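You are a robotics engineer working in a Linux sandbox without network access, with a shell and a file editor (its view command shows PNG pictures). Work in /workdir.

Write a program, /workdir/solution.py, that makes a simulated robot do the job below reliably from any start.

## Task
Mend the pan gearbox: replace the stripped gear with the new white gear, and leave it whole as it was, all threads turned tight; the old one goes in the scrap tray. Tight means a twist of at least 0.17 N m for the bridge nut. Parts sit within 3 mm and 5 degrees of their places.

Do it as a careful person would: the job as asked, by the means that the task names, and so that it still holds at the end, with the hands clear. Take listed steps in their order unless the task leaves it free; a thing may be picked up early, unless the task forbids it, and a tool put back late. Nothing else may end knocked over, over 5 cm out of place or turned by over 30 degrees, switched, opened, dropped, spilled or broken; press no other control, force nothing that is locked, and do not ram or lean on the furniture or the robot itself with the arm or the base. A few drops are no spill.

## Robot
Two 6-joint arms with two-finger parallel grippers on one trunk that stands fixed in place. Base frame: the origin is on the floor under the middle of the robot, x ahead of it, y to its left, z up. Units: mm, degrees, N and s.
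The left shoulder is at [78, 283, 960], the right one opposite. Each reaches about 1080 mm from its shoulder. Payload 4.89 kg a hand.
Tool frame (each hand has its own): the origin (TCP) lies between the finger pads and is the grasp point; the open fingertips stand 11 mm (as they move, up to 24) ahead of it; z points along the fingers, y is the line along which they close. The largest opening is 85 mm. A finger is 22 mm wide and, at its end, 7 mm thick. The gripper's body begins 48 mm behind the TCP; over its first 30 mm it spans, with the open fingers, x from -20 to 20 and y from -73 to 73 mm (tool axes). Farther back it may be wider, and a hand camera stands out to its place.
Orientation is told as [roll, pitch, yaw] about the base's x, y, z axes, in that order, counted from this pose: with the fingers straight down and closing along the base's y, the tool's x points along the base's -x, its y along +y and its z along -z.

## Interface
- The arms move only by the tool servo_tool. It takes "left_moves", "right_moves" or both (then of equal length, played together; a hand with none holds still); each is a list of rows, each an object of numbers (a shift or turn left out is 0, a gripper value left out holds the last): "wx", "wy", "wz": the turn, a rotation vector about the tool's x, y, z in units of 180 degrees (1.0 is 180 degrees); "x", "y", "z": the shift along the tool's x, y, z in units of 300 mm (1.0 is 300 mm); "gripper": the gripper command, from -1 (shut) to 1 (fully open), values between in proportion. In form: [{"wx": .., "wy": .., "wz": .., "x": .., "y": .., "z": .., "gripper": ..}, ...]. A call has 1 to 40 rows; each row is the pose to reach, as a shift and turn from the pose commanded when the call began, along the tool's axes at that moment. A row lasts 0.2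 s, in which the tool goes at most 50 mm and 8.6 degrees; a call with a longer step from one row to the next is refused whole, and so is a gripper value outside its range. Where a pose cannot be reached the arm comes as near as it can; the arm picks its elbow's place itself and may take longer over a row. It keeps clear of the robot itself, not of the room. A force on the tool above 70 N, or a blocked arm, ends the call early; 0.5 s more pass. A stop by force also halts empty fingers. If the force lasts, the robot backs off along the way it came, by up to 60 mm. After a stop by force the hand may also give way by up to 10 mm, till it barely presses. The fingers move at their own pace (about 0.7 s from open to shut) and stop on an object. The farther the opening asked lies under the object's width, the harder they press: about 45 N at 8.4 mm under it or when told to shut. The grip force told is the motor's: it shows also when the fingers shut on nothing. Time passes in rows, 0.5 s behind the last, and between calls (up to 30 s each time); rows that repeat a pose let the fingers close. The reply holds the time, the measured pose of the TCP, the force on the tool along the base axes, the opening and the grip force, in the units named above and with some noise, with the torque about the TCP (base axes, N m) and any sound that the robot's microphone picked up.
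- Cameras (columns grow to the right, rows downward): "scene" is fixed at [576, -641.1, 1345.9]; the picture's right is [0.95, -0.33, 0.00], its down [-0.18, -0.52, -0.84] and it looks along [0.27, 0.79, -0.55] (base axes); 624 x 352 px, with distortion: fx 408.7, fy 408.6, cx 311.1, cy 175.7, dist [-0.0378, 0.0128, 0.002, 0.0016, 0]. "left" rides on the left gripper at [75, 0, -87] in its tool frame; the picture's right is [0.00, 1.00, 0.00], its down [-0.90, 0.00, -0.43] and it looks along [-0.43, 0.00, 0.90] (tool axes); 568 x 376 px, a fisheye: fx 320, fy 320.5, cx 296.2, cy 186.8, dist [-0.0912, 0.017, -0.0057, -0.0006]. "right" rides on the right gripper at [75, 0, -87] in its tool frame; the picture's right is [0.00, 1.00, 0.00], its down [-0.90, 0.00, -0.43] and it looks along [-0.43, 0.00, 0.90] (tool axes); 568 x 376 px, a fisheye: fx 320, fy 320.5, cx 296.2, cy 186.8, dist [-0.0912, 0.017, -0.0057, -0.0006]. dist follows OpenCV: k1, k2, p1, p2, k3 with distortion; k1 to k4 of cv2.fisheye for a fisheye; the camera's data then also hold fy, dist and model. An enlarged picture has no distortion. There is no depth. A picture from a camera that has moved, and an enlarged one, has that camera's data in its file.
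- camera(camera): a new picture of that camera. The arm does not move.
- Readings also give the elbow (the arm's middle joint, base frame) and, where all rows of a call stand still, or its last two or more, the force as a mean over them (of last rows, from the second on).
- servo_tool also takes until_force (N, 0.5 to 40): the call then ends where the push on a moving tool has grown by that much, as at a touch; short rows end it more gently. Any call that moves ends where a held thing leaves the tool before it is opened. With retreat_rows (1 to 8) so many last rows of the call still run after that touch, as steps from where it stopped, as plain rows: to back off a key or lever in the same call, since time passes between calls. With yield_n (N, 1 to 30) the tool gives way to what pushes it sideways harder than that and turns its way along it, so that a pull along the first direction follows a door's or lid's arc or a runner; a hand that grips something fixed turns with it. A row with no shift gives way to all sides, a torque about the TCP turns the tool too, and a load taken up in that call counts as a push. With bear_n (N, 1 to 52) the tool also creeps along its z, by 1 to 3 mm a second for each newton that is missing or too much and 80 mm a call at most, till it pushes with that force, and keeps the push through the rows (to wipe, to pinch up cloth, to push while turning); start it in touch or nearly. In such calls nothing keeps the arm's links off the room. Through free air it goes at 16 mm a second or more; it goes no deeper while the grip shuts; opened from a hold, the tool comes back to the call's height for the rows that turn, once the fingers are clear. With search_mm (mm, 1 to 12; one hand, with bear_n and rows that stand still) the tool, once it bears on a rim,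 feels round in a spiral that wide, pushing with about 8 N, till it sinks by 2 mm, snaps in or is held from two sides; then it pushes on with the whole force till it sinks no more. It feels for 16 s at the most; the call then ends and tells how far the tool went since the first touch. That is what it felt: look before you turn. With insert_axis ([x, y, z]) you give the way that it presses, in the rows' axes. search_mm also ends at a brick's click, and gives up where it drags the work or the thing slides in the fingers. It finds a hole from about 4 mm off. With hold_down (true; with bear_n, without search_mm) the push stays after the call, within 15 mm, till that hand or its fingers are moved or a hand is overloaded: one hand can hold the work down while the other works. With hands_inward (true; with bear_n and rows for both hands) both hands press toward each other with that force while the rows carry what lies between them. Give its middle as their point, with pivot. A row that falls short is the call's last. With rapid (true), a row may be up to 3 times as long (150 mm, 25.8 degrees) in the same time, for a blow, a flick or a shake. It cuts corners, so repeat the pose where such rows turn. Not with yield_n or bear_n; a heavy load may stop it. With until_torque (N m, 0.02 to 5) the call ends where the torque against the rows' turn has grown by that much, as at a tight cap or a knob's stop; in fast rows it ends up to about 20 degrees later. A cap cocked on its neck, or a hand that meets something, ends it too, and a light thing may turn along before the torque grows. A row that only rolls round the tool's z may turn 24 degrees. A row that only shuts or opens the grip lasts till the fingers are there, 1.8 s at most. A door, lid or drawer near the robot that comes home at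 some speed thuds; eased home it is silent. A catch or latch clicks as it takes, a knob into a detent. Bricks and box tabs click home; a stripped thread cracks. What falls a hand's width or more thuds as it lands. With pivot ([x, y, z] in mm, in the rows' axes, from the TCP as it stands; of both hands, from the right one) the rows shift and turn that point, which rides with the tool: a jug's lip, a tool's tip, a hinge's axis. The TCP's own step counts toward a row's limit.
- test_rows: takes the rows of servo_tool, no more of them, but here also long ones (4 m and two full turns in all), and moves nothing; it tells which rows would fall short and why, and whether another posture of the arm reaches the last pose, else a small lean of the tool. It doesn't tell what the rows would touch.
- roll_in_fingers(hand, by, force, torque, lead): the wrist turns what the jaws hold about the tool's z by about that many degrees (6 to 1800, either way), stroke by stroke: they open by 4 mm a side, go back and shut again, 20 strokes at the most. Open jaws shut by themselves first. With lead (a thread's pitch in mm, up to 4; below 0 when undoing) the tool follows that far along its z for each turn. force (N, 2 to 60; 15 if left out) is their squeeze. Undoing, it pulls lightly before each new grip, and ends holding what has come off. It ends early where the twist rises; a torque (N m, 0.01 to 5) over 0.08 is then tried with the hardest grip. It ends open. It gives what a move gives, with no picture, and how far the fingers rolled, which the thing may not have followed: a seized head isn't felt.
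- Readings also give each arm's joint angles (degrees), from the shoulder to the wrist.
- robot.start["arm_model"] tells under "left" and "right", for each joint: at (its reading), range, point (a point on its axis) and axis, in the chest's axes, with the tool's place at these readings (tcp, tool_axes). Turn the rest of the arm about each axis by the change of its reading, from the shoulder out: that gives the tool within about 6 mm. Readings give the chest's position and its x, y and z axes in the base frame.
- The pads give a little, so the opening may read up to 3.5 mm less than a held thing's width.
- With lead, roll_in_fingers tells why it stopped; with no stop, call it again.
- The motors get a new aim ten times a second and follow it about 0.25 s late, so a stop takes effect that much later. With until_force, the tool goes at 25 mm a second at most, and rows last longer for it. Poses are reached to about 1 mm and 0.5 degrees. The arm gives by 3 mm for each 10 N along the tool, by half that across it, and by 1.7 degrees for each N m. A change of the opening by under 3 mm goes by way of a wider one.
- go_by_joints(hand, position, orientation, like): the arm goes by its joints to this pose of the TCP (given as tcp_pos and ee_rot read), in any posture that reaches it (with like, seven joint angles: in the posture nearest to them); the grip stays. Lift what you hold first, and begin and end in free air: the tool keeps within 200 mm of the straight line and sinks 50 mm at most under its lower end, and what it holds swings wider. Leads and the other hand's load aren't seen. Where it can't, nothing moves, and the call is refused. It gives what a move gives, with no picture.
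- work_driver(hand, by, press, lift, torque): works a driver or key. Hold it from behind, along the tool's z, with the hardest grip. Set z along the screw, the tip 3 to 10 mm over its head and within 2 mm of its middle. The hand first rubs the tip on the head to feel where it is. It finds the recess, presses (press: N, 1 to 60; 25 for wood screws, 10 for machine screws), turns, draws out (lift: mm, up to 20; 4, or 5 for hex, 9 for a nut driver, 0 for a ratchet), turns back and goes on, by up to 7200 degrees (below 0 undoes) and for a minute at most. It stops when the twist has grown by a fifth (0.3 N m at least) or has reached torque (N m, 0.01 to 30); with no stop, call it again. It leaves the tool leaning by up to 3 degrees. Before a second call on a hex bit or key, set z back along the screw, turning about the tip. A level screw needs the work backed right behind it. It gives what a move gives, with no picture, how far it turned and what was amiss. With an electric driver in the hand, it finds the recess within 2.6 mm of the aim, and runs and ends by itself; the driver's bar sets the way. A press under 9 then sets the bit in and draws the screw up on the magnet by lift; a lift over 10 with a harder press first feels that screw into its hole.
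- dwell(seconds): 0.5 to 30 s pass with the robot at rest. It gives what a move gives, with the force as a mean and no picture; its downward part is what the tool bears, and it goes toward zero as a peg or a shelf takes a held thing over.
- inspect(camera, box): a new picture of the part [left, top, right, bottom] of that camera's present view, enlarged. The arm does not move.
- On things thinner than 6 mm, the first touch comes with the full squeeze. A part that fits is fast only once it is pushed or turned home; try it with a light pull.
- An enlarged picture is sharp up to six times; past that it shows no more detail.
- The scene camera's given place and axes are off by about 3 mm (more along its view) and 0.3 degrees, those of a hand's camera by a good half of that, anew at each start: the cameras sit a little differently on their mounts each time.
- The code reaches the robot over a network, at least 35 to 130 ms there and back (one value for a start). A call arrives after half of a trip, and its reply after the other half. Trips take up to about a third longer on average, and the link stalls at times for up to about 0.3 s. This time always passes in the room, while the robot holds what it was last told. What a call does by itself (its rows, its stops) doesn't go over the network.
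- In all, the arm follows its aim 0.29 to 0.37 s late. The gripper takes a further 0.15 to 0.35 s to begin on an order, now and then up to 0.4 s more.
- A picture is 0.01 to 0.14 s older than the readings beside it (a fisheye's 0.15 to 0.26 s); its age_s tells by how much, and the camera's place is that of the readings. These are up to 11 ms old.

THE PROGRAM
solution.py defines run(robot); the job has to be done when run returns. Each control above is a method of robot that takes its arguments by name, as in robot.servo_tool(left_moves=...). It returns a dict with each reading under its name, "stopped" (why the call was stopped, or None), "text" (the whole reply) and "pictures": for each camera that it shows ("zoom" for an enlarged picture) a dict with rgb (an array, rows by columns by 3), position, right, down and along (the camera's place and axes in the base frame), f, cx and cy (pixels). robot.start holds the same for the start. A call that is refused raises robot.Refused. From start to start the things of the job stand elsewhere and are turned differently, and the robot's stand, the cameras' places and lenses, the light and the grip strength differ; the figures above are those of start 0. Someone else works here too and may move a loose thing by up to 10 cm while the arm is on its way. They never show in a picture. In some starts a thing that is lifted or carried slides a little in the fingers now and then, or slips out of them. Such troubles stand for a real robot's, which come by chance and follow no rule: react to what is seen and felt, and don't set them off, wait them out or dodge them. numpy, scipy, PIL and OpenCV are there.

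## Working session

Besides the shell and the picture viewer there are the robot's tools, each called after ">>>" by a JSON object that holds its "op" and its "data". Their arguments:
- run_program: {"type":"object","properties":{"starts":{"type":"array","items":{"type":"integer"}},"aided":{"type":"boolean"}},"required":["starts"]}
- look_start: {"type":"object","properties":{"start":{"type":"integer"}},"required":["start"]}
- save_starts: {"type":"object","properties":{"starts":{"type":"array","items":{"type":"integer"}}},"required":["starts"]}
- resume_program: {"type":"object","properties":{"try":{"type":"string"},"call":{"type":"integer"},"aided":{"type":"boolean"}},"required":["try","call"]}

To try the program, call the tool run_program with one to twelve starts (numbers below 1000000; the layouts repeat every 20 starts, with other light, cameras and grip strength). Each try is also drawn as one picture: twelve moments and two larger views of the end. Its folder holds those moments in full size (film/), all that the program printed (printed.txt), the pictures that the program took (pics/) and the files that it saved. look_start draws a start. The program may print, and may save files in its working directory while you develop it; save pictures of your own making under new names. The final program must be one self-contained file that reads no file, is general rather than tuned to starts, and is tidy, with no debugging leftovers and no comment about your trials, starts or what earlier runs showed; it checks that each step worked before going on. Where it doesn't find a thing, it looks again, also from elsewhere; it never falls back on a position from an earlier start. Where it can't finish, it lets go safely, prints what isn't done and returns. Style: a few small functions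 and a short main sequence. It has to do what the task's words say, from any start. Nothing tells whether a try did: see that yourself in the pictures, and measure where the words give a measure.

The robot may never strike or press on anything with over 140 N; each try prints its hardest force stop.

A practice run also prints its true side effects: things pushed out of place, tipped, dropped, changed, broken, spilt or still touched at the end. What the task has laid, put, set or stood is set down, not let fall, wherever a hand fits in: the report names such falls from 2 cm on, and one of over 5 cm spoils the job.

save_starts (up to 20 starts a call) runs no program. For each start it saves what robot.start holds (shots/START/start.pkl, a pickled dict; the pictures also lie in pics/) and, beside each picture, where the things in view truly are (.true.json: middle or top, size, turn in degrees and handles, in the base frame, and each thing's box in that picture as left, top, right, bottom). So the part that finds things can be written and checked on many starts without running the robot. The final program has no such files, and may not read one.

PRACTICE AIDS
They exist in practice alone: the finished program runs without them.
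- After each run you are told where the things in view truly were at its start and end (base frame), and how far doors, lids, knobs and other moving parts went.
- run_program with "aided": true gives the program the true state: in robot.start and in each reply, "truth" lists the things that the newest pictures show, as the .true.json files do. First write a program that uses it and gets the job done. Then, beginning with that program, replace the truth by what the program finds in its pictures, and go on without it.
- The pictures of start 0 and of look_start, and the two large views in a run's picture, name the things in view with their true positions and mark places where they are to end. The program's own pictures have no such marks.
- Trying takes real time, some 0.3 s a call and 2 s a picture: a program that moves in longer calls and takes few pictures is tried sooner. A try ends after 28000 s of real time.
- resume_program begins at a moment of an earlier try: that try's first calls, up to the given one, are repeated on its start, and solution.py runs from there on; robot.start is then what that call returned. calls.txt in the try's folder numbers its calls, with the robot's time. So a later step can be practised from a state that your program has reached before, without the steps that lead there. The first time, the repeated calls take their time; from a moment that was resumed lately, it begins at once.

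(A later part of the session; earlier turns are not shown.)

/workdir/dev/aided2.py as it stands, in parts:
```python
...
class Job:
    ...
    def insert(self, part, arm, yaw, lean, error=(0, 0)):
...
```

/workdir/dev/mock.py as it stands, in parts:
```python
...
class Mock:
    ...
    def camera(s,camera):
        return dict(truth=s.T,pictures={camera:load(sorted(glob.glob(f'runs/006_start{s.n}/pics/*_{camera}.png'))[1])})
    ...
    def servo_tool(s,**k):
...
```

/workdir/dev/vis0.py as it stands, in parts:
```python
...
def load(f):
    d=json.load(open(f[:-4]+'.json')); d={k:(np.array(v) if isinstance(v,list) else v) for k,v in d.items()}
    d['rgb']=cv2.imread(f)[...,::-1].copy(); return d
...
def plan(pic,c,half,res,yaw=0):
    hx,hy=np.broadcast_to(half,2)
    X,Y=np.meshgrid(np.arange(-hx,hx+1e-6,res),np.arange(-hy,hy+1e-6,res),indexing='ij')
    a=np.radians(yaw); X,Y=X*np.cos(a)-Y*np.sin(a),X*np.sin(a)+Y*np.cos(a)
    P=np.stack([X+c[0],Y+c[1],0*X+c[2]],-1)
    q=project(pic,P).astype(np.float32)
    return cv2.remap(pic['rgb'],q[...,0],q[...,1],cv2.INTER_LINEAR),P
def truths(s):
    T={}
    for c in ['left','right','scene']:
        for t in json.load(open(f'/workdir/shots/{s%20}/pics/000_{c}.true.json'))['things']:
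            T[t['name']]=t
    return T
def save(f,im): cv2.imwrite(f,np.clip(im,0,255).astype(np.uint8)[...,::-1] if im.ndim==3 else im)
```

View /tmp/m1.png

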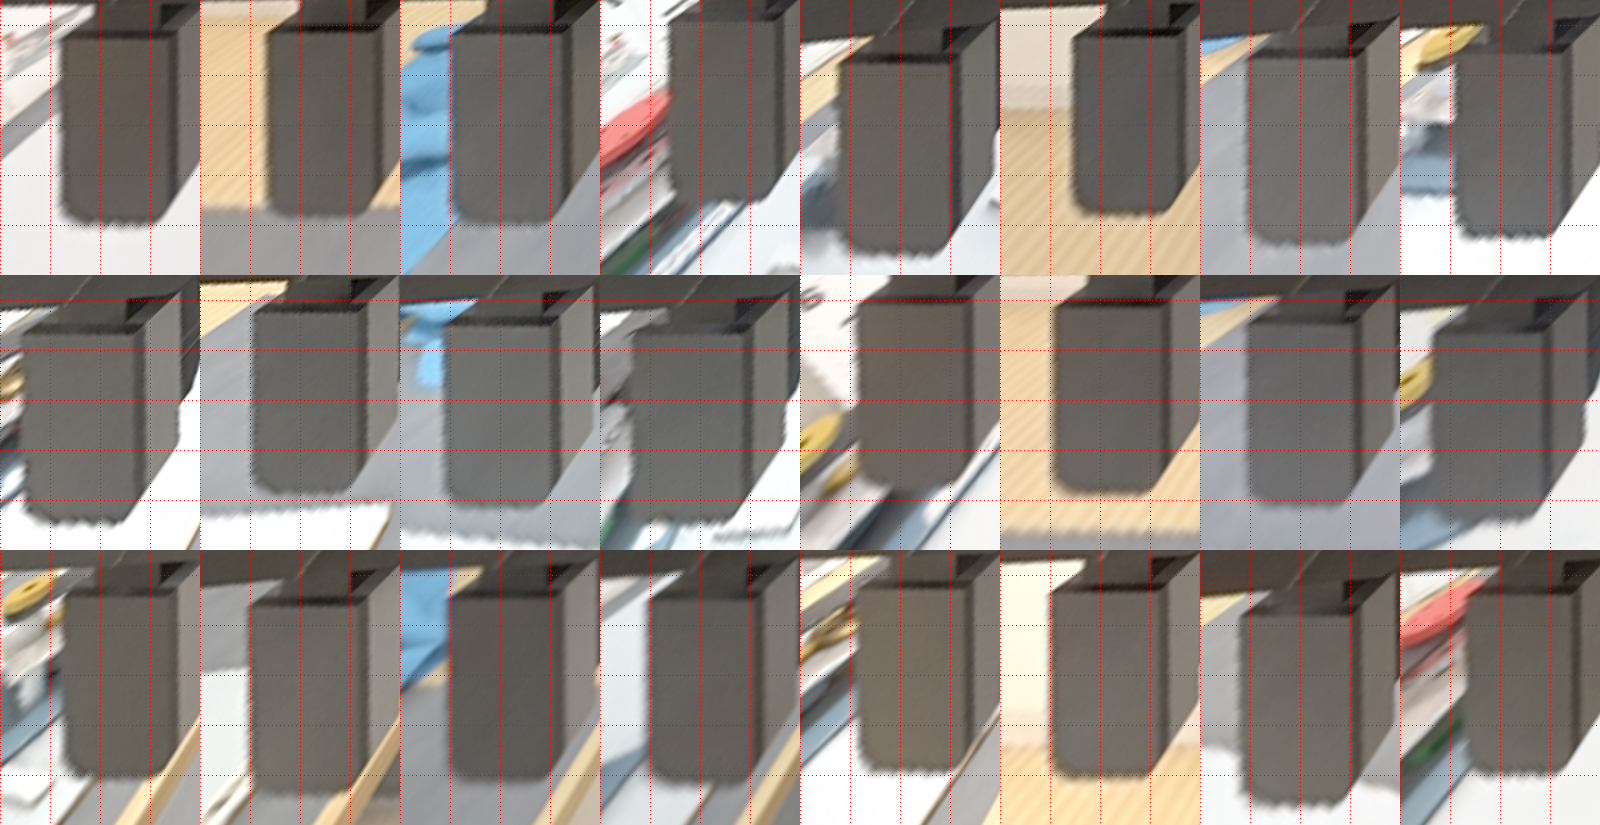

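```bash
cd /workdir && cat runs/006_start11/pics/003_zoom.json; echo; cat > dev/vis1.py <<'E'
import numpy as np, cv2
from scipy.spatial.transform import Rotation
UP = np.array([0.0, 0.0, 1.0])
RANDOM = np.random.default_rng(0)

def heading(yaw):
    yaw = np.radians(yaw)
    return np.stack([np.cos(yaw), np.sin(yaw), 0 * yaw], -1)

def turn(pose):
    return Rotation.from_euler("xyz", pose[..., 3:], degrees=True).as_matrix()

def attitude(pose):
    """x, y, z, tilt about x, tilt about y, yaw"""
    return (Rotation.from_rotvec(pose[..., 3:] * [1, 1, 0], degrees=True) * Rotation.from_rotvec(pose[..., 3:] * UP, degrees=True)).as_matrix()

def project(pic, points):
    x, y, z = np.moveaxis((points - pic["position"]) @ np.c_[pic["right"], pic["down"], pic["along"]], -1, 0)
    if "dist" in pic:
        radius = np.hypot(x, y) + 1e-9
        angle = np.arctan2(radius, z)
        z = radius / angle / np.polyval([*pic["dist"][::-1], 1], angle ** 2)
    return np.stack([pic["cx"] + pic["f"] * x / z, pic["cy"] + pic.get("fy", pic["f"]) * y / z], -1).astype(np.float32)

FACE, CREASE, CONTOUR = (0.2, 2), (-0.5, 2), (-0.09, 0.09)

def edges(points, along, facing, seen):
    return np.c_[np.hstack(np.broadcast_arrays(points, along, facing)), np.tile(seen, (len(points), 1))]

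def ring(radius, z, count, side=1, seen=CREASE, at=(0, 0, 0)):
    out = heading(np.arange(count) * 360 / count)
    facing = (out + side * UP) * 0.707 if seen is CREASE else side * UP
    return edges(at + radius * out + z * UP, np.cross(UP, out), facing, seen)

def wall(radius, heights, count, seen):
    out = heading(np.arange(count) * 360 / count)
    return np.vstack([edges(radius * out + z * UP, UP, out, seen) for z in heights])

def teeth(radius, z, count, side=1):
    out = heading(np.arange(count) * 360 / count)
    return edges(radius * out + z * UP, out, side * UP, FACE)

def line(start, end, count, facing=UP, seen=(-2, 2)):
    way = np.subtract(end, start)
    return edges(np.linspace(start, end, count), way / np.linalg.norm(way), facing, seen)

def edge_field(pic, pixel, blur):
    tone = np.log(pic["rgb"].astype(np.float32) + 20)
    tone = cv2.GaussianBlur(2.5 * tone - 1.5 * tone.mean(-1, keepdims=True), (0, 0), max(0.7, 0.2 / pixel))
    gx, gy = (cv2.Scharr(tone, -1, *way, scale=1 / 32 / pixel) for way in ((1, 0), (0, 1)))
    field = np.dstack([(gx * gx - gy * gy).sum(-1), (2 * gx * gy).sum(-1)])
    energy = np.hypot(field[..., 0], field[..., 1])
    field /= (np.sqrt(energy * (cv2.GaussianBlur(energy, (0, 0), max(1.5 / pixel, 4)) + TAU ** 2)) + 1e-9)[..., None]
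    return cv2.GaussianBlur(field, (0, 0), blur / pixel)
TAU = 0.08

def sample(image, pic, points):
    return cv2.remap(image, project(pic, points), None, cv2.INTER_LINEAR)

def rate(shape, poses, pic, field):
    points, along, facing = (shape[:, i:i + 3] @ attitude(poses).transpose(0, 2, 1) for i in (0, 3, 6))
    points = points + poses[:, None, :3]
    ray = pic["position"] - points
    cosine = (ray * facing).sum(-1) / np.linalg.norm(ray, axis=-1)
    seen = (shape[:, 9] < cosine) & (cosine < shape[:, 10])
    pixels = project(pic, points)
    u, v = np.moveaxis(project(pic, points + along) - pixels, -1, 0)
    a, b = np.moveaxis(cv2.remap(field, pixels, None, cv2.INTER_LINEAR), -1, 0)
    return (seen * (a * (v * v - u * u) - b * 2 * u * v) / (u * u + v * v + 1e-6)).sum(1) / (seen.sum(1) + 5)

def fit(shape, pics, poses, spread, blurs=(2, 1, 0.4)):
    for blur in blurs:
        fields = [edge_field(pic, np.linalg.norm(pic["position"] - poses[0, :3]) / pic["f"], blur) for pic in pics]
        for shrink in (1, 0.6, 0.3, 0.15):
            poses = np.r_[poses, np.resize(poses, (240, 6)) + RANDOM.normal(size=(240, 6)) * spread * blur * shrink]
            scores = np.mean([rate(shape, poses, pic, field) for pic, field in zip(pics, fields)], 0)
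            poses = poses[np.argsort(-scores)[:12]]
    return poses[0], scores.max()

def pads():
    S = []
    for y in (-42.5, 42.5):
        o = y + 7 * np.sign(y)
        S += [line((-11, y, -20), (-11, y, 3), 12), line((11, y, -24), (11, y, 3), 6), line((-5, y, 10.5), (5, y, 10.5), 10),
              line((-8, y, -27.5), (8, y, -27.5), 6), line((9, y + np.sign(y), 9), (9, o - np.sign(y), 9), 10)]
    return np.vstack(S)

def overlay(pic, shape, pose, scale=1):
    im = cv2.resize(pic['rgb'], None, fx=scale, fy=scale, interpolation=cv2.INTER_CUBIC)
    im = (255 * (im / 255) ** .7).astype(np.uint8)
    R = attitude(pose); P = shape[:, :3] @ R.T + pose[:3]; T = shape[:, 3:6] @ R.T * .5; ray = pic['position'] - P
    c = (ray * (shape[:, 6:9] @ R.T)).sum(1) / np.linalg.norm(ray, axis=1); ok = (c > shape[:, 9]) & (c < shape[:, 10])
    for a, b in zip(project(pic, P - T)[ok], project(pic, P + T)[ok]):
        cv2.line(im, tuple((((a + .5) * scale - .5) * 16).astype(int).tolist()), tuple((((b + .5) * scale - .5) * 16).astype(int).tolist()), (0, 255, 0), 1, cv2.LINE_AA, 4)
    return im
E
cat > /tmp/a.py <<'E'
import sys,pickle,time; sys.path.insert(0,'dev')
from vis0 import load,save
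from vis1 import *
np.set_printoptions(suppress=True,precision=2,linewidth=200)
def toolcam(p): return dict(p,right=np.array([0,1,0.]),down=np.array([-.9028,0,-.43]),along=np.array([-.43,0,.9028]),position=np.array([75,0,-87.]))
ims=[]
for s in (0,6,11,12,14):
    for side,n in (('left','002'),('right','006')):
        out=[]
        for f in (f'runs/006_start{s}/pics/000_{side}.png',f'runs/006_start{s}/pics/{n}_{side}.png'):
            p=toolcam(load(f)); t=time.time()
            pose,sc=fit(pads(),[p],np.zeros((1,6)),[1.2,1.2,1.2,0,0,0]); out+=[pose[:3],round(sc,2)]
        print(s,side,*out,round(time.time()-t,2))
        ims.append(overlay(p,pads(),pose,3)[560:1050,400:1400])
save('/tmp/m1.png',np.vstack([np.hstack(ims[i:i+2]) for i in(0,2)]))
E
python3 /tmp/a.py
```

```text
{"position": [611.3, 198.9, 1173.0], "right": [0.0005, 1.0, -0.0012], "down": [0.8129, 0.0002, 0.5825], "along": [0.5825, -0.0013, -0.8129], "f": 420.6, "cx": 546.4, "cy": 442.8, "age_s": 0.207}
0 left [ 2.68 -0.19 -1.78] 1.26 [ 2.83 -0.23 -1.9 ] 1.16 0.36
0 right [ 2.06  1.28 -2.83] 1.09 [ 2.05  1.27 -2.91] 1.21 0.32
6 left [2.42 0.09 0.81] 1.2 [2.4  0.06 0.88] 1.22 0.29
6 right [ 3.21 -3.11 -2.2 ] 1.02 [ 3.23 -3.13 -2.09] 1.22 0.23
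11 left [-0.35 -0.16  3.69] 1.02 [-0.45 -0.09  3.82] 1.19 0.15
11 right [-0.15  0.42  1.28] 1.0 [-0.24  0.39  1.3 ] 1.17 0.16
12 left [-0.47 -1.87  1.23] 1.12 [-0.61 -1.84  1.44] 1.18 0.17
12 right [ 0.43 -1.7   1.98] 1.15 [ 0.58 -1.66  2.07] 1.05 0.25
14 left [ 1.09 -0.91  1.35] 1.16 [ 1.18 -1.01  1.13] 1.2 0.29
14 right [-0.14 -2.06 -0.11] 1.0 [ 0.18 -2.09 -0.76] 1.15 0.4
```

View /tmp/m1.png

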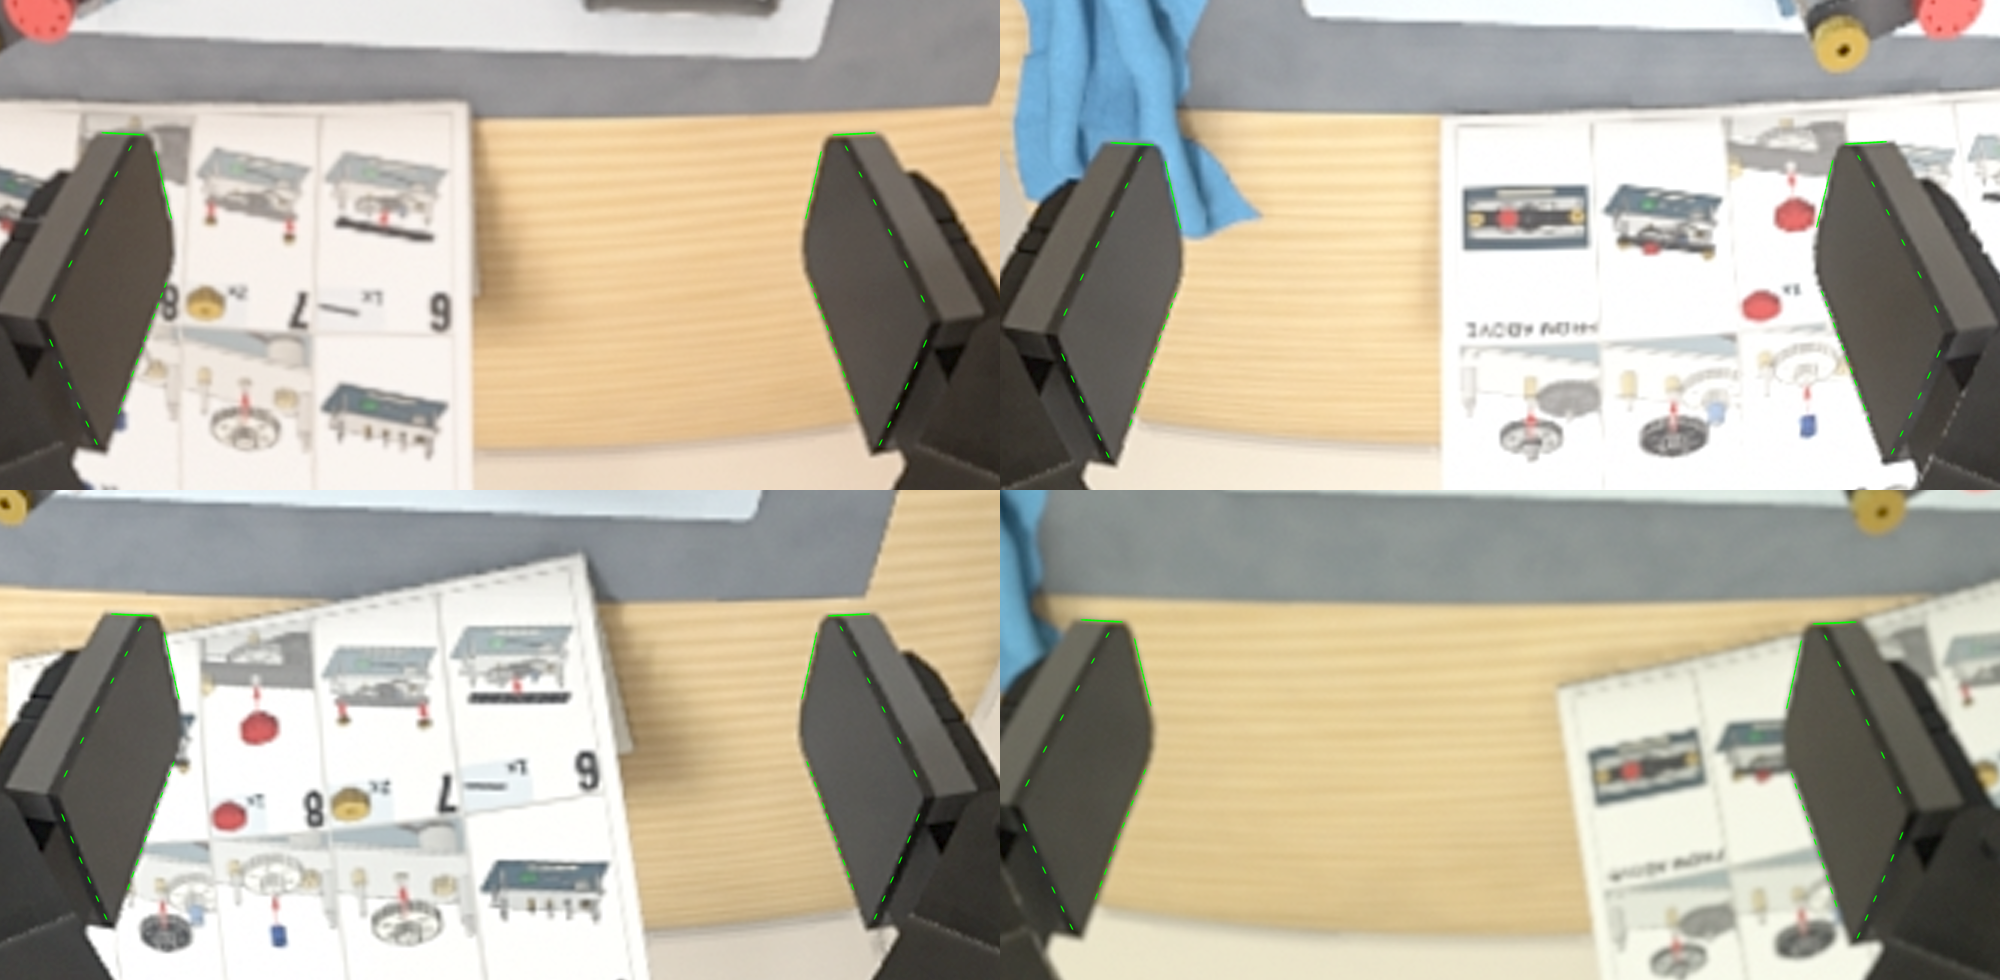

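```bash
cd /workdir && cat >> dev/vis1.py <<'E'

def pads():
    S = []
    for s in (-1, 1):
        y = 42.5 * s
        S += [line((-11, y, -20), (-11, y, 3), 12), line((-5, y, 10.5), (5, y, 10.5), 10), line((9, y + s, 9), (9, y + 6 * s, 9), 12),
              line((11, y + 7.5 * s, -24), (11, y + 7.5 * s, 5), 12)]
    return np.vstack(S)

def drum(radius, low, high):
    return np.r_[ring(radius, high, 36), ring(radius, low, 24, -1), wall(radius, np.linspace(low + 1, high - 1, 4), 36, CONTOUR)]

def holes(places, radius, low, high, count=8):
    return np.vstack([ring(radius, z, count, side, FACE, at) for at in places for z, side in ((low, -1), (high, 1))])

def cog(radius, low, high, count):
    return np.r_[teeth(radius, high, count), teeth(radius, low, count, -1), wall(radius, [(low + high) / 2], count // 2, FACE)]

def plate(length, width, z, count, corner=0):
    x, y = length / 2, width / 2
    return np.vstack([np.r_[line((corner - x, s * y, z), (x - corner, s * y, z), count), line((s * x, corner - y, z), (s * x, y - corner, z), count // 2)] for s in (-1, 1)])
O = np.zeros((1, 3))
MODELS = dict(
    hub=(lambda r, lo, hr, hh: np.r_[drum(r, lo, 16), holes(hr * heading(np.arange(8) * 45 + 22.5 * 0), hh, lo, 16, 6)], [17, 6, 12, 1.2]),
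    nut=(lambda r, lo, h, rw: np.r_[ring(r, 14, 36), ring(r, lo, 24, -1), wall(rw, [lo + 2.5, 11.5], 24, (0, 2)), holes(O, h, 0, 14, 16)], [12.2, 4, 3, 12]),
    collar=(lambda r, hi, h: np.r_[drum(r, 0, hi), holes(O, h, 0, hi, 16)], [6.25, 14.5, 2.9]),
    gear=(lambda r, d, hr, hh, p, b: np.r_[cog(r, 0, d, 42), holes(hr * heading(np.arange(6) * 60), hh, 0, d), cog(p, d, 18, 14), holes(O, b, 0, 18, 12)], [23.7, 8, 15, 2.7, 8.5, 2.8]),
    output=(lambda r, d, hr, hh, b, bz, s: np.r_[cog(r, 0, d, 42), holes(hr * heading(np.arange(6) * 60), hh, 0, d), ring(b, bz, 16), ring(s - .5, 29, 10), wall(s, [18, 22, 26], 36, CONTOUR)], [23.7, 8, 15, 2.7, 8.3, 14.5, 4]),
    bridge=(lambda l, w, a, b, c, d: np.vstack([plate(l, w, 5, 20, 8)] + [holes([(u, 0, 0)], r, 0, 5) for u, r in ((-85, a), (-36.2, b), (-2.6, c), (31, d), (85, a))]), [194, 30, 3.5, 3, 3, 4.5]),
    frame=(lambda l, w, bl, bw, bz, sx, sy, sr: np.r_[plate(l, w, 55, 24, 2), plate(bl, bw, bz, 16, 4), np.vstack([ring(sr, 55.5, 6, 1, FACE, (sx * i, sy * j, 0)) for i in (-1, 1) for j in (-1, 1)])], [194, 64, 210, 110, 6, 88, 25, 2.5]))
KIND = {'turntable hub': 'hub', 'bridge nut': 'nut', 'spacer collar': 'collar', 'white gear': 'gear', 'black gear': 'gear', 'stripped gear': 'gear', 'output gear': 'output', 'gearbox bridge': 'bridge', 'gearbox frame': 'frame'}
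HALF = dict(hub=8, nut=7, collar=7.3, gear=9, output=14.4, bridge=2.5, frame=51)
def shape(k): return MODELS[k][0](*MODELS[k][1])
E
cat > dev/data.py <<'E'
import sys,glob,re,pickle,os; sys.path.insert(0,'/workdir/dev')
from vis0 import load,save
from vis1 import *
np.set_printoptions(suppress=True,precision=2,linewidth=200)
C=np.array([[0,1,0.],[-.9028,0,-.43],[-.43,0,.9028]]).T
def toolcam(p): return dict(p,right=C[:,0],down=C[:,1],along=C[:,2],position=np.array([75,0,-87.]))
def toolR(p): return np.c_[p['right'],p['down'],p['along']]@C.T
def calib(d): return {s:fit(pads(),[toolcam(load(f)) for f in sorted(glob.glob(f'{d}/pics/*_{s}.png'))[:2]],np.zeros((1,6)),[1.2,1.2,1.2,0,0,0])[0][:3] for s in('left','right')}
def fixed(f,e):
    p=load(f); p['position']=p['position']-toolR(p)@e; p['file']=f; return p
if __name__=='__main__':
    D=[]
    for d in sorted(glob.glob('runs/008_*')):
        E=calib(d); files=sorted(glob.glob(d+'/pics/*.png'))[5:]; i=0; last=''
        for l in open(d+'/log.txt'):
            if l.startswith('=='): side=l.split(']')[1].split()[0]; name=l[8:].split(' [')[0]; n=0
            if l.strip().startswith('truth'):
                T=eval(l.strip()[6:]); f=files[i]; i+=1; p=fixed(f,E[side])
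                want=name if 'zoom' in f else 'gearbox frame'
                T=[t for t in T if t[0]==want]
                if 'zoom' in f: n+=1
                if not T: continue
                t=min(T,key=lambda t:np.linalg.norm(project(p,np.array(t[1]))-284)); k=KIND[want]
                D.append(dict(file=f,e=E[side],name=want,kind=k,pose=np.r_[t[1][:2],t[1][2]-HALF[k],0,0,t[2]],tilt=t[3],stage=['','pick','held','seated'][n] if 'zoom' in f else 'raw'))
        assert i==len(files),(i,len(files))
    pickle.dump(D,open('dev/d8.pkl','wb')); print(len(D))
E
python3 dev/data.py; cat > /tmp/a.py <<'E'
import sys; sys.path.insert(0,'dev')
from data import *
for d in sorted(glob.glob('runs/006_*')):
    E=calib(d); s=int(d.split('start')[1]); from vis0 import truths
    t=truths(s)['turntable hub']; files=sorted(glob.glob(d+'/pics/*.png'))
    A=[];B=[];S=[]
    for i,f in enumerate(files):
        if i>9 and ('left' in f or 'right' in f):
            side=f.split('_')[-1][:-4]; p=fixed(files[i+1],E[side])
            pose,sc=fit(shape('hub'),[p],np.array([np.r_[t['centre'][:2],845,0,0,y] for y in range(0,45,5)]),[1,1,0,0,0,4])
            A.append(np.c_[np.eye(2),toolR(p)[:2,:2]]);B.append(pose[:2]);S+=[sc,(pose[5]-t['yaw'])%45]
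    x,r=np.linalg.lstsq(np.vstack(A),np.hstack(B))[:2]
    print(s,side,E[side],'pos-truth',x[:2]-t['centre'][:2],'bias',x[2:],r,np.array(S))
E
python3 /tmp/a.py
```

```text
348
0 left [ 2.86 -0.21 -2.12] pos-truth [ 0. -0.] bias [ 0. -0.] [0.] [ 0. 17.  0. 17.  0. 17.]
11 right [-0.03  0.35  0.88] pos-truth [0. 0.] bias [-0.  0.] [0.] [ 0. 29.  0. 29.  0. 29.]
12 left [-0.53 -1.85  1.11] pos-truth [ 0.18 -0.4 ] bias [-0.25  0.35] [0.56] [ 0.   41.    0.   41.    1.15  0.33]
13 right [-1.6  -0.47  2.71] pos-truth [-0.28 -0.58] bias [-0.64  0.04] [1.25] [ 0.   29.    0.   29.    1.13  0.41]
14 left [ 1.24 -0.96  0.91] pos-truth [-0.3 -0.6] bias [-0.67  0.04] [1.35] [ 0.   28.    0.   28.    1.12 44.49]
2 right [-1.23 -0.84  2.7 ] pos-truth [-0.27 -0.25] bias [-0.35 -0.11] [0.4] [ 0.   39.    0.   39.    1.11 44.97]
4 right [ 0.58 -1.11  0.91] pos-truth [-0.15 -0.19] bias [-0.24 -0.04] [0.17] [ 0.   18.    0.   18.    1.14 44.81]
6 left [2.49 0.03 0.66] pos-truth [0. 0.] bias [-0. -0.] [0.] [ 0. 11.  0. 11.  0. 11.]
```

```bash
cd /workdir && cat > /tmp/a.py <<'E'
import sys; sys.path.insert(0,'dev')
from data import *
from vis0 import truths
for d in sorted(glob.glob('runs/006_*')):
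    E=calib(d); s=int(d.split('start')[1])
    t=truths(s)['turntable hub']; files=sorted(glob.glob(d+'/pics/*.png'))
    A=[];B=[];S=[];Z=[]
    for i,f in enumerate(files):
        if 'left' in f or 'right' in f: side=f.split('_')[-1][:-4]
        if i>9 and 'zoom' in f:
            p=fixed(f,E[side])
            if np.abs(project(p,np.array(t['centre']))-284).max()>100: continue
            pose,sc=fit(shape('hub'),[p],np.array([np.r_[t['centre'][:2],845,0,0,y] for y in range(0,45,5)]),[1,1,0,0,0,4])
            A.append(np.c_[np.eye(2),toolR(p)[:2,:2]]);B.append(pose[:2]);S+=[sc]; Z.append((toolR(p).T@(pose[:3]+[0,0,16]-p['position'])+[75,0,-87]).round())
    x,r=np.linalg.lstsq(np.vstack(A),np.hstack(B))[:2]
    print(s,side,E[side],'pos-truth',x[:2]-t['centre'][:2],'bias',x[2:],r,np.array(S),*Z)
E
python3 /tmp/a.py
cat > /tmp/b.py <<'E'
import sys; sys.path.insert(0,'dev')
from data import *
D=pickle.load(open('dev/d8.pkl','rb'))
for k in MODELS:
    d=[x for x in D if x['kind']==k and x['tilt']<1 and x['stage']!='held' and (k!='frame' or 1)]
    d=[d[i] for i in np.linspace(0,len(d)-1,min(len(d),16)).astype(int)]
    P=[fixed(x['file'],x['e']) for x in d]; par=np.array(MODELS[k][1],float); mk=MODELS[k][0]
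    poses=[x['pose'].copy() for x in d]
    for q in poses:
        if abs(q[2]-749)<1.5: q[2]=749
    F=[edge_field(p,np.linalg.norm(p['position']-q[:3])/p['f'],.4) for p,q in zip(P,poses)]
    for it in range(2):
        R=[fit(mk(*par),[p],q[None],[.7,.7,0,0,0,.5 if k in('bridge','frame') else 2],(1,.4)) for p,q in zip(P,poses)]; poses=[r[0] for r in R]
        for j in range(len(par)):
            ds=np.arange(-6,6.1,.25) if k in('frame',) or (k=='bridge' and j<2) or (k in('hub','nut') and j==1) else np.arange(-1.5,1.55,.1)
            sc=[np.mean([rate(mk(*(par+np.eye(len(par))[j]*dd)),q[None],p,f)[0] for p,q,f in zip(P,poses,F)]) for dd in ds]
            par[j]+=ds[np.argmax(sc)]
        print(k,par,round(max(sc),2),np.array([r[1] for r in R]).min().round(2),np.std([q[:2]-x['pose'][:2] for q,x in zip(poses,d)]).round(2),flush=True)
E
timeout 550 python3 /tmp/b.py
```

```text
0 left [ 2.86 -0.21 -2.12] pos-truth [-0.97  0.86] bias [-1.02  0.24] [0.1] [1.14 1.07 1.14] [-40. -30.  86.] [ 44. -18.  87.] [-4. 48. 85.]
11 right [-0.03  0.35  0.88] pos-truth [ 0.88 -1.77] bias [-1.21  0.37] [0.02] [1.15 1.06 1.11] [-35. -29.  91.] [ 42. -15.  91.] [-11.  44.  89.]
12 left [-0.53 -1.85  1.11] pos-truth [ 0.97 -0.44] bias [-0.81  0.07] [0.03] [1.14 1.07 1.15] [-30. -35.  91.] [ 39. -11.  86.] [-15.  38.  90.]
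13 right [-1.6  -0.47  2.71] pos-truth [-0.6  -0.49] bias [-1.08  0.28] [0.1] [1.15 1.11 1.13] [-13. -28.  92.] [26.  5. 92.] [-21.  23.  91.]
14 left [ 1.24 -0.96  0.91] pos-truth [-0.3  -0.56] bias [-1.32  0.15] [0.02] [1.16 1.15 1.12] [ -8. -27.  90.] [28.  4. 92.] [-18.  23.  90.]
2 right [-1.23 -0.84  2.7 ] pos-truth [-0.25  0.2 ] bias [-1.14 -0.08] [0.02] [1.13 1.12 1.11] [ -9. -28.  93.] [21.  5. 91.] [-21.  17.  91.]
4 right [ 0.58 -1.11  0.91] pos-truth [0.2 0.5] bias [-1.15  0.01] [0.03] [1.13 1.11 1.14] [-16. -32.  90.] [33.  0. 89.] [-18.  27.  89.]
6 left [2.49 0.03 0.66] pos-truth [-1.62  0.01] bias [-0.8   0.41] [0.01] [1.12 1.03 1.13] [-42. -26.  88.] [ 46. -22.  90.] [-0. 50. 89.]
hub [17.   7.5 12.   1.2] 1.17 0.99 0.93
hub [17.   7.5 12.   1.2] 1.17 1.06 0.92
nut [12.1  4.   3.3 12.3] 0.71 0.0 0.9
nut [12.1  4.   3.2 12.3] 0.71 0.0 0.91
collar [ 6.35 14.5   3.  ] 0.97 0.0 0.92
collar [ 6.35 14.5   3.  ] 0.97 0.0 0.92
gear [24.4  8.6 16.3  2.7  8.4  2.7] 0.39 0.17 0.88
gear [24.6  8.6 16.4  2.9  8.6  2.8] 0.57 0.41 0.73
output [24.   8.5 15.8  2.7  8.8 15.7  4. ] 0.34 0.0 0.83
output [24.6  8.7 16.4  2.9  8.9 15.   3.8] 0.55 0.0 0.84
bridge [193.5   29.75   3.5    3.2    3.     5.1 ] 1.01 0.78 1.12
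bridge [193.    29.75   3.4    3.3    3.     5.  ] 1.05 0.86 1.01
frame [193.5   65.   210.25 108.5    7.25  87.75  25.    -2.75] 0.54 0.29 1.22
frame [193.25  66.25 209.75 108.25   8.25  87.75  25.     2.75] 0.61 0.37 1.22
```

```bash
cd /workdir && cat > /tmp/a.py <<'E'
import sys; sys.path.insert(0,'dev')
from data import *
from vis0 import truths
e=np.array([fit(pads(),[toolcam(load(f'shots/{s}/pics/000_{c}.png'))],np.zeros((1,6)),[1.2,1.2,1.2,0,0,0])[0][:3] for s in range(20) for c in('left','right')])
print(e.mean(0),e.std(0),abs(e).max(0))
MODELS['hub'][1][1]=7.5
for d in sorted(glob.glob('runs/006_*')):
    E=calib(d); s=int(d.split('start')[1])
    t=truths(s)['turntable hub']; files=sorted(glob.glob(d+'/pics/*.png'))
    A=[];B=[];S=[];Z=[]
    for i,f in enumerate(files):
        if 'left' in f or 'right' in f: side=f.split('_')[-1][:-4]
        if i>9 and 'zoom' in f:
            p=fixed(f,E[side])
            if np.abs(project(p,np.array(t['centre']))-284).max()>100: continue
            pose,sc=fit(shape('hub'),[p],np.array([np.r_[t['centre'][:2],845,0,0,y] for y in range(0,45,5)]),[1,1,0,0,0,4])
            ray=pose[:3]+[0,0,16]-p['position']
            A.append(np.c_[np.eye(2),toolR(p)[:2,:2],-ray[:2]/ray[2]]);B.append(pose[:2])
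            zs=np.arange(-6,6,.25); Z.append(zs[np.argmax([fit(shape('hub'),[p],(pose+np.r_[ray/ray[2]*z,0,0,0])[None],[.3,.3,0,0,0,1],(.3,))[1] for z in zs[::2]])*2])
    x,r=np.linalg.lstsq(np.vstack(A),np.hstack(B))[:2]
    print(s,side,'pos-truth',x[:2]-t['centre'][:2],'bias xy, dz',x[2:],r,'dz by size',np.array(Z),t['centre'][2],t['size'])
E
timeout 550 python3 /tmp/a.py
```

```text
[ 1.04 -0.13  0.16] [1.6  1.11 2.22] [4.56 3.13 4.54]
0 left pos-truth [-0.04  0.2 ] bias xy, dz [-2.8   0.23 -4.08] [0.1] dz by size [-0.5  0.  -0.5] 853.0 [34.0, 34.0, 16.0]
11 right pos-truth [-1.71  0.59] bias xy, dz [ 4.68  0.38 13.7 ] [0.01] dz by size [0.  0.5 0. ] 853.0 [34.0, 34.0, 16.0]
12 left pos-truth [ 2.96 -2.71] bias xy, dz [ -6.39  -0.13 -12.92] [0.] dz by size [ 0.  -0.5 -0.5] 853.0 [34.0, 34.0, 16.0]
13 right pos-truth [ 1.29 -5.58] bias xy, dz [-15.76   0.28 -33.69] [0.07] dz by size [0. 1. 0.] 853.0 [34.0, 34.0, 16.0]
14 left pos-truth [ 0.2 -1.9] bias xy, dz [-4.97  0.13 -8.9 ] [0.01] dz by size [0.  0.5 0. ] 853.0 [34.0, 34.0, 16.0]
2 right pos-truth [-0.51  1.29] bias xy, dz [ 2.33 -0.01  7.87] [0.] dz by size [1.  1.  0.5] 853.0 [34.0, 34.0, 16.0]
4 right pos-truth [ 0.65 -0.37] bias xy, dz [-3.37 -0.07 -5.3 ] [0.03] dz by size [ 0.   0.5 -0.5] 853.0 [34.0, 34.0, 16.0]
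6 left pos-truth [-0.37 -0.76] bias xy, dz [-2.97  0.45 -5.15] [0.] dz by size [-0.5  0.   0. ] 853.0 [34.0, 34.0, 16.0]
```

```bash
cd /workdir && cat >> dev/vis1.py <<'E'

def pads():
    S = []
    for s in (-1, 1):
        y = 42.5 * s
        S += [line((-10, y, -20), (-10, y, 3), 12), line((-4, y, 10.5), (6, y, 10.5), 10), line((10, y + s, 9), (10, y + 6 * s, 9), 12),
              line((12, y + 7.5 * s, -24), (12, y + 7.5 * s, 5), 12)]
    return np.vstack(S)
for k, v in dict(hub=[17, 7.5, 12, 1.2], nut=[12.1, 4, 3.2, 12.3], collar=[6.35, 14.5, 3], gear=[24, 8.5, 16.4, 2.9, 8.6, 2.8], output=[24, 8.5, 16.4, 2.9, 8.9, 15, 3.9],
                 bridge=[193.5, 29.8, 3.4, 3.2, 3.1, 5], frame=[193.5, 66, 210, 108.5, 8, 88, 25, 2.75]).items(): MODELS[k][1][:] = v
E
python3 dev/data.py; cat > /tmp/a.py <<'E'
import sys; sys.path.insert(0,'dev')
from data import *
from vis0 import plan,truths
print({k:v['size'] for k,v in truths(0).items() if 'size' in v})
D=pickle.load(open('dev/d8.pkl','rb'))
ims=[];pl=[]
for n in ('131','154','237','344'):
    x=[x for x in D if f'start11/pics/{n}' in x['file']][0]; p=fixed(x['file'],x['e']); S=shape(x['kind'])
    pose,sc=fit(S,[p],x['pose'][None],[1,1,0,0,0,2]); print(x['name'],x['pose'],pose,sc)
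    ims.append(cv2.resize(overlay(p,S,pose)[100:470,100:470],(480,480)))
    im=plan(p,pose[:3]+[0,0,8.3],30,.125,pose[5])[0][:480,:480].copy()
    for r in (16.4,22.5,25): cv2.circle(im,(240,240),int(r*8),(255,0,0),1)
    pl.append(im)
save('/tmp/m1.png',np.vstack([np.hstack(ims),np.hstack(pl)]))
E
python3 /tmp/a.py
```

```text
348
{'gearbox frame': [210.0, 110.0, 102.0], 'white gear': [49.0, 48.0, 18.0], 'black gear': [49.0, 48.0, 18.0], 'output gear': [49.0, 48.0, 29.0], 'gearbox bridge': [194.0, 30.0, 5.0], 'bridge nut': [25.0, 25.0, 14.0], 'turntable hub': [34.0, 34.0, 16.0], 'stripped gear': [49.0, 48.0, 18.0], 'scrap': [104.0, 79.0]}
output gear [ 842.  -102.   823.6    0.     0.   -74. ] [ 842.69 -102.37  823.6     0.      0.    -74.62] 0.6072309742803159
black gear [833. -70. 815.   0.   0. -74.] [833.27 -70.18 815.     0.     0.   -74.42] 0.39591897180838176
white gear [ 879. -305.  749.    0.    0.  139.] [ 878.29 -305.58  749.      0.      0.    138.45] 0.4927942129281851
output gear [ 711.  -236.   748.6    0.     0.     0. ] [ 711.28 -236.94  748.6     0.      0.     -0.23] 0.5568593714359032
```

View /tmp/m1.png

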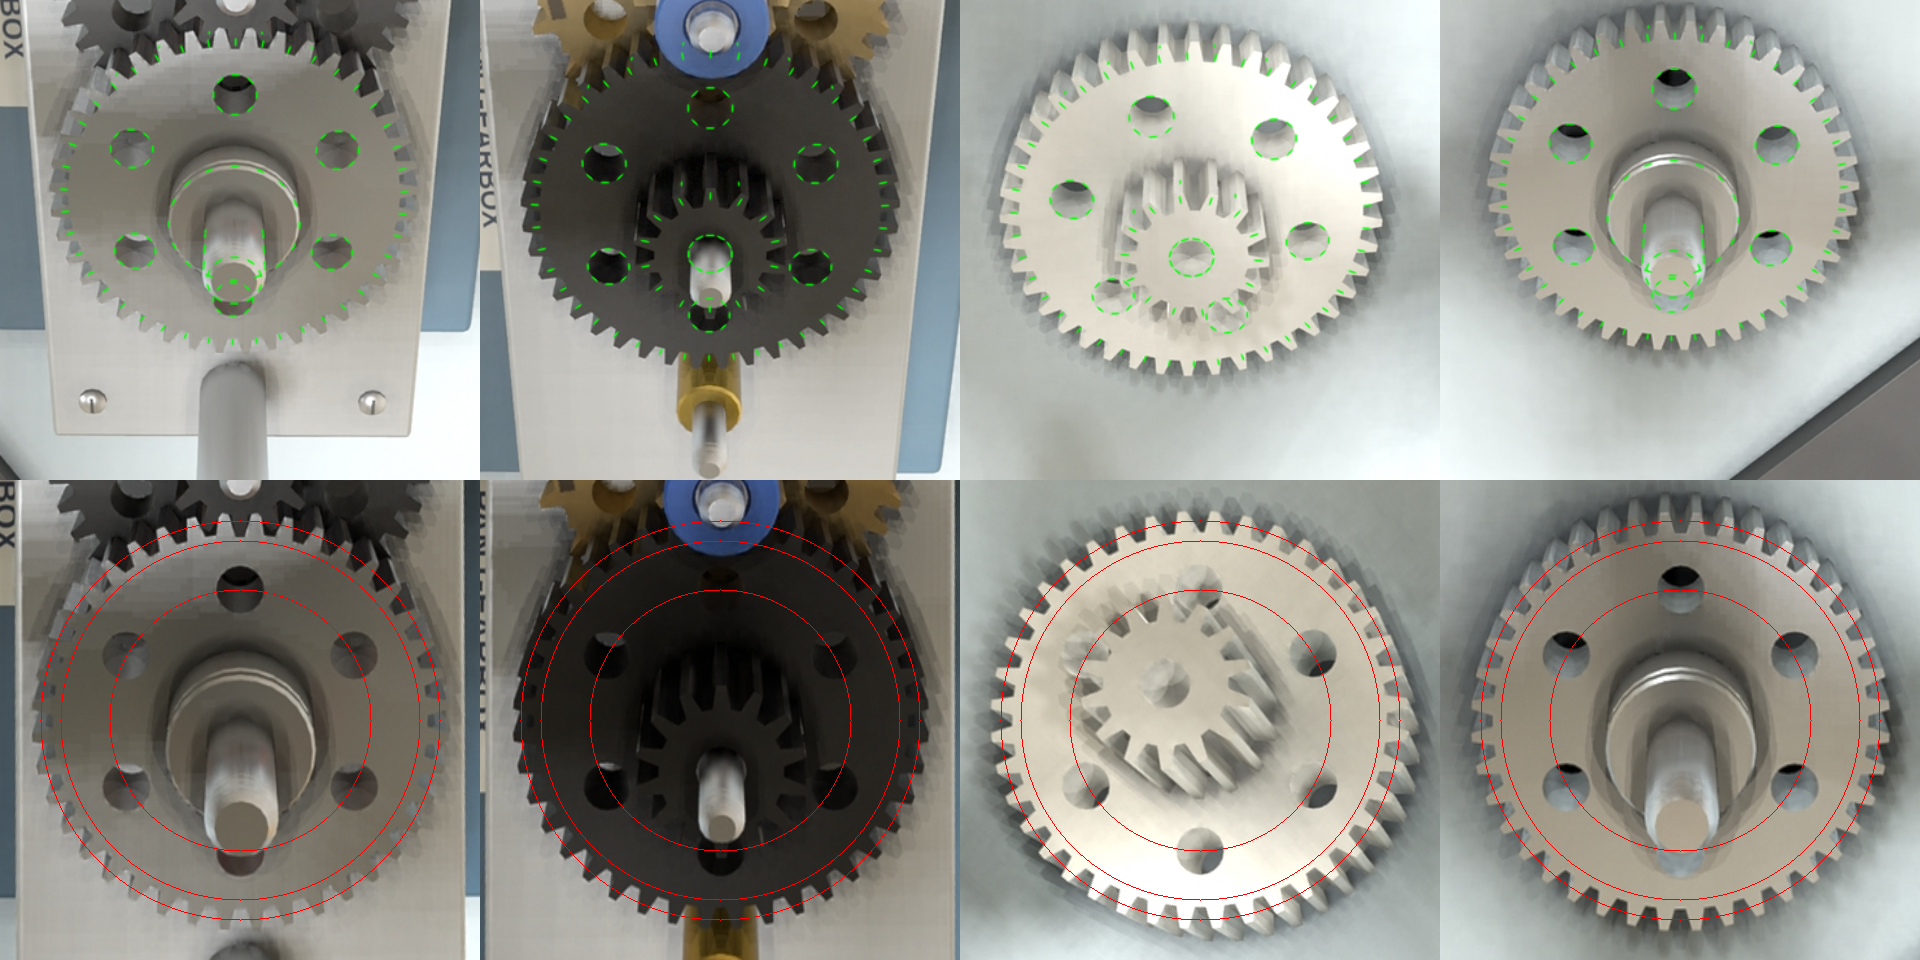

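```bash
cd /workdir && cat >> dev/vis1.py <<'E'

def teeth(radius, z, count, side=1):
    out = heading((np.arange(count) + 0.5) * 360 / count)
    return edges(radius * out + z * UP, out, side * UP, FACE)
def cog(radius, low, high, count):
    return np.r_[teeth(radius, high, 2 * count), teeth(radius, low, 2 * count, -1), wall(radius, [(low + high) / 2], count, FACE)]
for k, v in dict(gear=[25.2, 8.2, 16.4, 2.9, 8.4, 2.8], output=[25.2, 8.2, 16.4, 2.9, 8.9, 15, 3.9]).items(): MODELS[k][1][:] = v
HALF['output'] = 14
SKIN = dict(hub=(9, 16), nut=(8, 14), collar=(4.7, 14), gear=(21, 8), output=(21, 8))
def skin(k):
    if k == 'bridge': return np.array([(u, v, 5) for u in np.linspace(-90, 90, 10) for v in (-9, 9)])
    return SKIN[k][0] * heading(np.arange(12) * 30) + UP * SKIN[k][1]
E
python3 dev/data.py; cat > /tmp/a.py <<'E'
import sys,time; sys.path.insert(0,'dev')
from data import *
D=pickle.load(open('dev/d8.pkl','rb'))
for name,k in KIND.items():
    if k=='frame': continue
    R=[]
    for x in D:
        if x['name']!=name or x['tilt']>2: continue
        p=fixed(x['file'],x['e'])
        if np.abs(project(p,x['pose'][:3])-284).max()>150: continue
        if k=='output': x['pose'][2]+=0
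        t=time.time()
        sp=[1,1,1*(x['stage']=='held'),0,0,.5 if k=='bridge' else 2]
        pose,sc=fit(shape(k),[p],x['pose'][None],sp,(1,.4))
        c=np.median(np.log(sample(p['rgb'],p,(skin(k)@attitude(pose).T+pose[:3])[None])[0]+8.),0)
        R.append([sc,x['stage']=='held',c[0]-c[1],c[2]-c[1],c[1],c[1]-np.log(np.percentile(p['rgb'][...,1],90)+8),*(toolR(p).T@(pose-x['pose'])[:3])])
    R=np.array(R); h=R[:,1]>0
    print(name,len(R),'score',np.percentile(R[~h,0],[0,10,50]),'held',np.sort(R[h,0]),'\n   rg',np.percentile(R[:,2],[0,50,100]),'bg',np.percentile(R[:,3],[0,50,100]),'g',np.percentile(R[:,4],[0,50,100]),'rel',np.percentile(R[:,5],[0,50,100]),'\n   err',R[~h,6:8].mean(0),R[~h,6:8].std(0),'held',R[h,6:].mean(0),R[h,6:].std(0),round(time.time()-t,2),flush=True)
E
timeout 570 python3 /tmp/a.py 2>&1 | grep -v -i -e warn -e 'ret = ' -e arrmean
```

```text
348
turntable hub 23 score [1.05 1.09 1.17] held [0.99 1.01 1.01 1.03] 
   rg [0.64 0.88 1.09] bg [-0.21 -0.14 -0.08] g [3.7  3.9  4.11] rel [-1.69 -1.49 -1.2 ] 
   err [ 0.23 -0.37] [0.69 0.61] held [-0.5  -0.25  0.86] [0.63 0.05 0.44] 0.51
bridge nut 50 score [0.67 0.7  0.77] held [0.72 0.73 0.73 0.73 0.75 0.76 0.78 0.78 0.79 0.8  0.81 0.82] 
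   rg [0.19 0.26 0.33] bg [-1.09 -0.96 -0.82] g [4.17 4.58 5.09] rel [-1.22 -0.78 -0.32] 
   err [0.28 0.41] [0.9  0.69] held [-0.65  0.49  1.8 ] [0.77 0.78 0.89] 0.18
spacer collar 23 score [0.88 1.01 1.05] held [0.87 0.89 0.92 0.93 0.94] 
   rg [-0.36 -0.27 -0.11] bg [0.2  0.42 0.5 ] g [3.02 3.97 4.39] rel [-2.28 -1.42 -0.93] 
   err [0.18 0.08] [0.81 0.77] held [-1.91  0.39  2.99] [0.89 0.76 0.35] 0.2
white gear 23 score [0.48 0.54 0.62] held [0.54 0.55 0.55 0.55 0.57 0.59] 
   rg [-0.01  0.05  0.12] bg [-0.15 -0.1  -0.05] g [4.64 4.99 5.38] rel [-0.78 -0.31 -0.16] 
   err [0.25 0.13] [0.59 0.53] held [-0.44  0.01  0.71] [0.66 0.41 0.51] 0.24
black gear 24 score [0.32 0.34 0.41] held [0.38 0.39 0.42 0.43 0.43] 
   rg [-0.05  0.04  0.15] bg [-0.15 -0.08  0.05] g [3.42 3.88 4.16] rel [-2.08 -1.47 -1.23] 
   err [0.41 0.07] [0.78 0.69] held [-1.01  0.48  1.57] [0.65 0.45 0.44] 0.55
  print(name,len(R),'score',np.percentile(R[~h,0],[0,10,50]),'held',np.sort(R[h,0]),'\n   rg',np.percentile(R[:,2],[0,50,100]),'bg',np.percentile(R[:,3],[0,50,100]),'g',np.percentile(R[:,4],[0,50,100]),'rel',np.percentile(R[:,5],[0,50,100]),'\n   err',R[~h,6:8].mean(0),R[~h,6:8].std(0),'held',R[h,6:].mean(0),R[h,6:].std(0),round(time.time()-t,2),flush=True)
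stripped gear 13 score [0.49 0.51 0.57] held [] 
   rg [0.18 0.23 0.28] bg [-0.6  -0.54 -0.41] g [4.43 4.56 4.72] rel [-0.93 -0.86 -0.64] 
   err [0.47 0.12] [0.81 0.78] held [nan nan nan] [nan nan nan] 0.24
output gear 21 score [0.45 0.45 0.51] held [0.36 0.36 0.45] 
   rg [-0.    0.04  0.09] bg [-0.16 -0.08 -0.  ] g [4.32 4.89 5.17] rel [-1.25 -0.5  -0.29] 
   err [ 0.31 -0.09] [0.71 0.67] held [-1.23  0.24  2.14] [0.47 0.79 0.56] 0.59
gearbox bridge 22 score [0.85 0.88 0.94] held [1.07 1.08 1.12 1.17 1.18] 
   rg [-0.01  0.03  0.1 ] bg [-0.11 -0.04  0.01] g [4.02 4.2  4.4 ] rel [-1.39 -1.26 -1.07] 
   err [ 0.02 -0.07] [0.82 0.76] held [-0.05  0.42  1.02] [0.99 0.65 0.3 ] 0.31
```

```bash
cd /workdir && grep -E ' 66[0-3]\.' runs/008_start11/calls.txt; grep -h -E '^tug' runs/008_start{12,26,34}/log.txt | sed -e 's/  */ /g' | cut -c1-140; cp solution.py dev/aided2_log.py; cat > solution.py <<'E'
import numpy as np
def run(robot):
    def go(tag, rows, **k):
        r = robot.servo_tool(right_moves=rows, **k)
        print(tag, r['time'], r['right_ee_rot'][2], r['right_torque'][2], r['right_wrist_force'], r['right_opening'], r['right_finger_force'], [l[:90] for l in r['text'].split('\n') if not l.startswith(('left', 'right', 'chest', 'time'))])
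        return r
    def truth():
        print([(t['name'], t['centre'], t['yaw']) for t in robot.camera(camera='right')['truth'] if t['name'] in ('bridge nut', 'gearbox frame') and t['centre'][2] > 790])
    truth()
    go('grip', [dict(gripper=-1)])
    for i in range(14):
        go('step', [dict(wz=1 / 180)] * 3)
        if i % 5 == 4: truth()
    truth()
    go('open', [dict(gripper=-0.2)]); go('grip', [dict(gripper=-1)])
    go('slow', [dict(wz=(i + 1) * 0.5 / 180) for i in range(30)], until_torque=0.25); truth()
    go('open', [dict(gripper=-0.2)]); go('grip', [dict(gripper=-1)])
    go('slow', [dict(wz=(i + 1) * 1 / 180) for i in range(30)], until_torque=0.45); truth()
    go('fast', [dict(wz=(i + 1) * 23 / 180) for i in range(5)]); truth()
E
```

```text
379 661.1 s servo_tool
380 662.5 s servo_tool
381 662.5 s camera
382 663.8 s servo_tool
tug l 743.0 [ 875.1 153.5 874.8 0. 0.1 -170.3] [-0.3 -0.2 -1.9] F [-5.2 -0.2 -2.3] T [-0.11 0.06 -0.02] 24.5 40.4 []
tug l 862.4 [888. -18.3 876.9 0.2 -15.2 -90.1] [-1. -3. -1.8] F [-5.2 -4.6 -0.5] T [-0.14 0.13 0.04] 24.1 40.9 []
tug l 1067.6 [886.3 37.3 873.7 -0.3 -15.3 0. ] [ 0.6 -0.5 8.7] F [-1.5 1.6 11.6] T [ 0.04 0.11 -0.03] 33.7 40.4 []
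tug l 677.6 [ 751. 117. 874.4 0. 0.1 -170. ] [-0.4 0.4 -1.7] F [ 1. -0.6 -2.7] T [-0.02 0. -0.02] 24.0 33.9 []
tug r 794.0 [ 846.4 -23.8 874.5 0. -0.1 -139.9] [-1.6 -0.2 -1.6] F [ 0.1 -0.1 -2.6] T [ 0.07 -0.02 -0.02] 24.4 33.4 []
tug r 936.3 [815.5 21.5 871.1 0.2 0.1 0.2] [-0.5 0.3 8.7] F [-3. -1.4 16.3] T [-0.02 0.1 0.03] 33.1 33.9 []
tug l 543.8 [ 804.1 230. 874.2 -0.1 -0.1 -164.9] [ 0.1 0.2 -2. ] F [ 0.2 0.1 -4.6] T [-0.04 -0.05 -0.06] 23.9 38.2 []
tug l 651.4 [ 724. 80.4 873. -0.5 0.1 -170.1] [ 0.5 0.3 -1.6] F [ 2. 3.2 -2.6] T [-0.04 -0.06 0. ] 23.9 38.0 []
tug l 757.0 [750. 127.9 869.5 0.2 -0.1 0.1] [0.5 0.2 8. ] F [-3.3 1.3 15.4] T [-0.06 0.08 -0.07] 33.4 37.4 []
```

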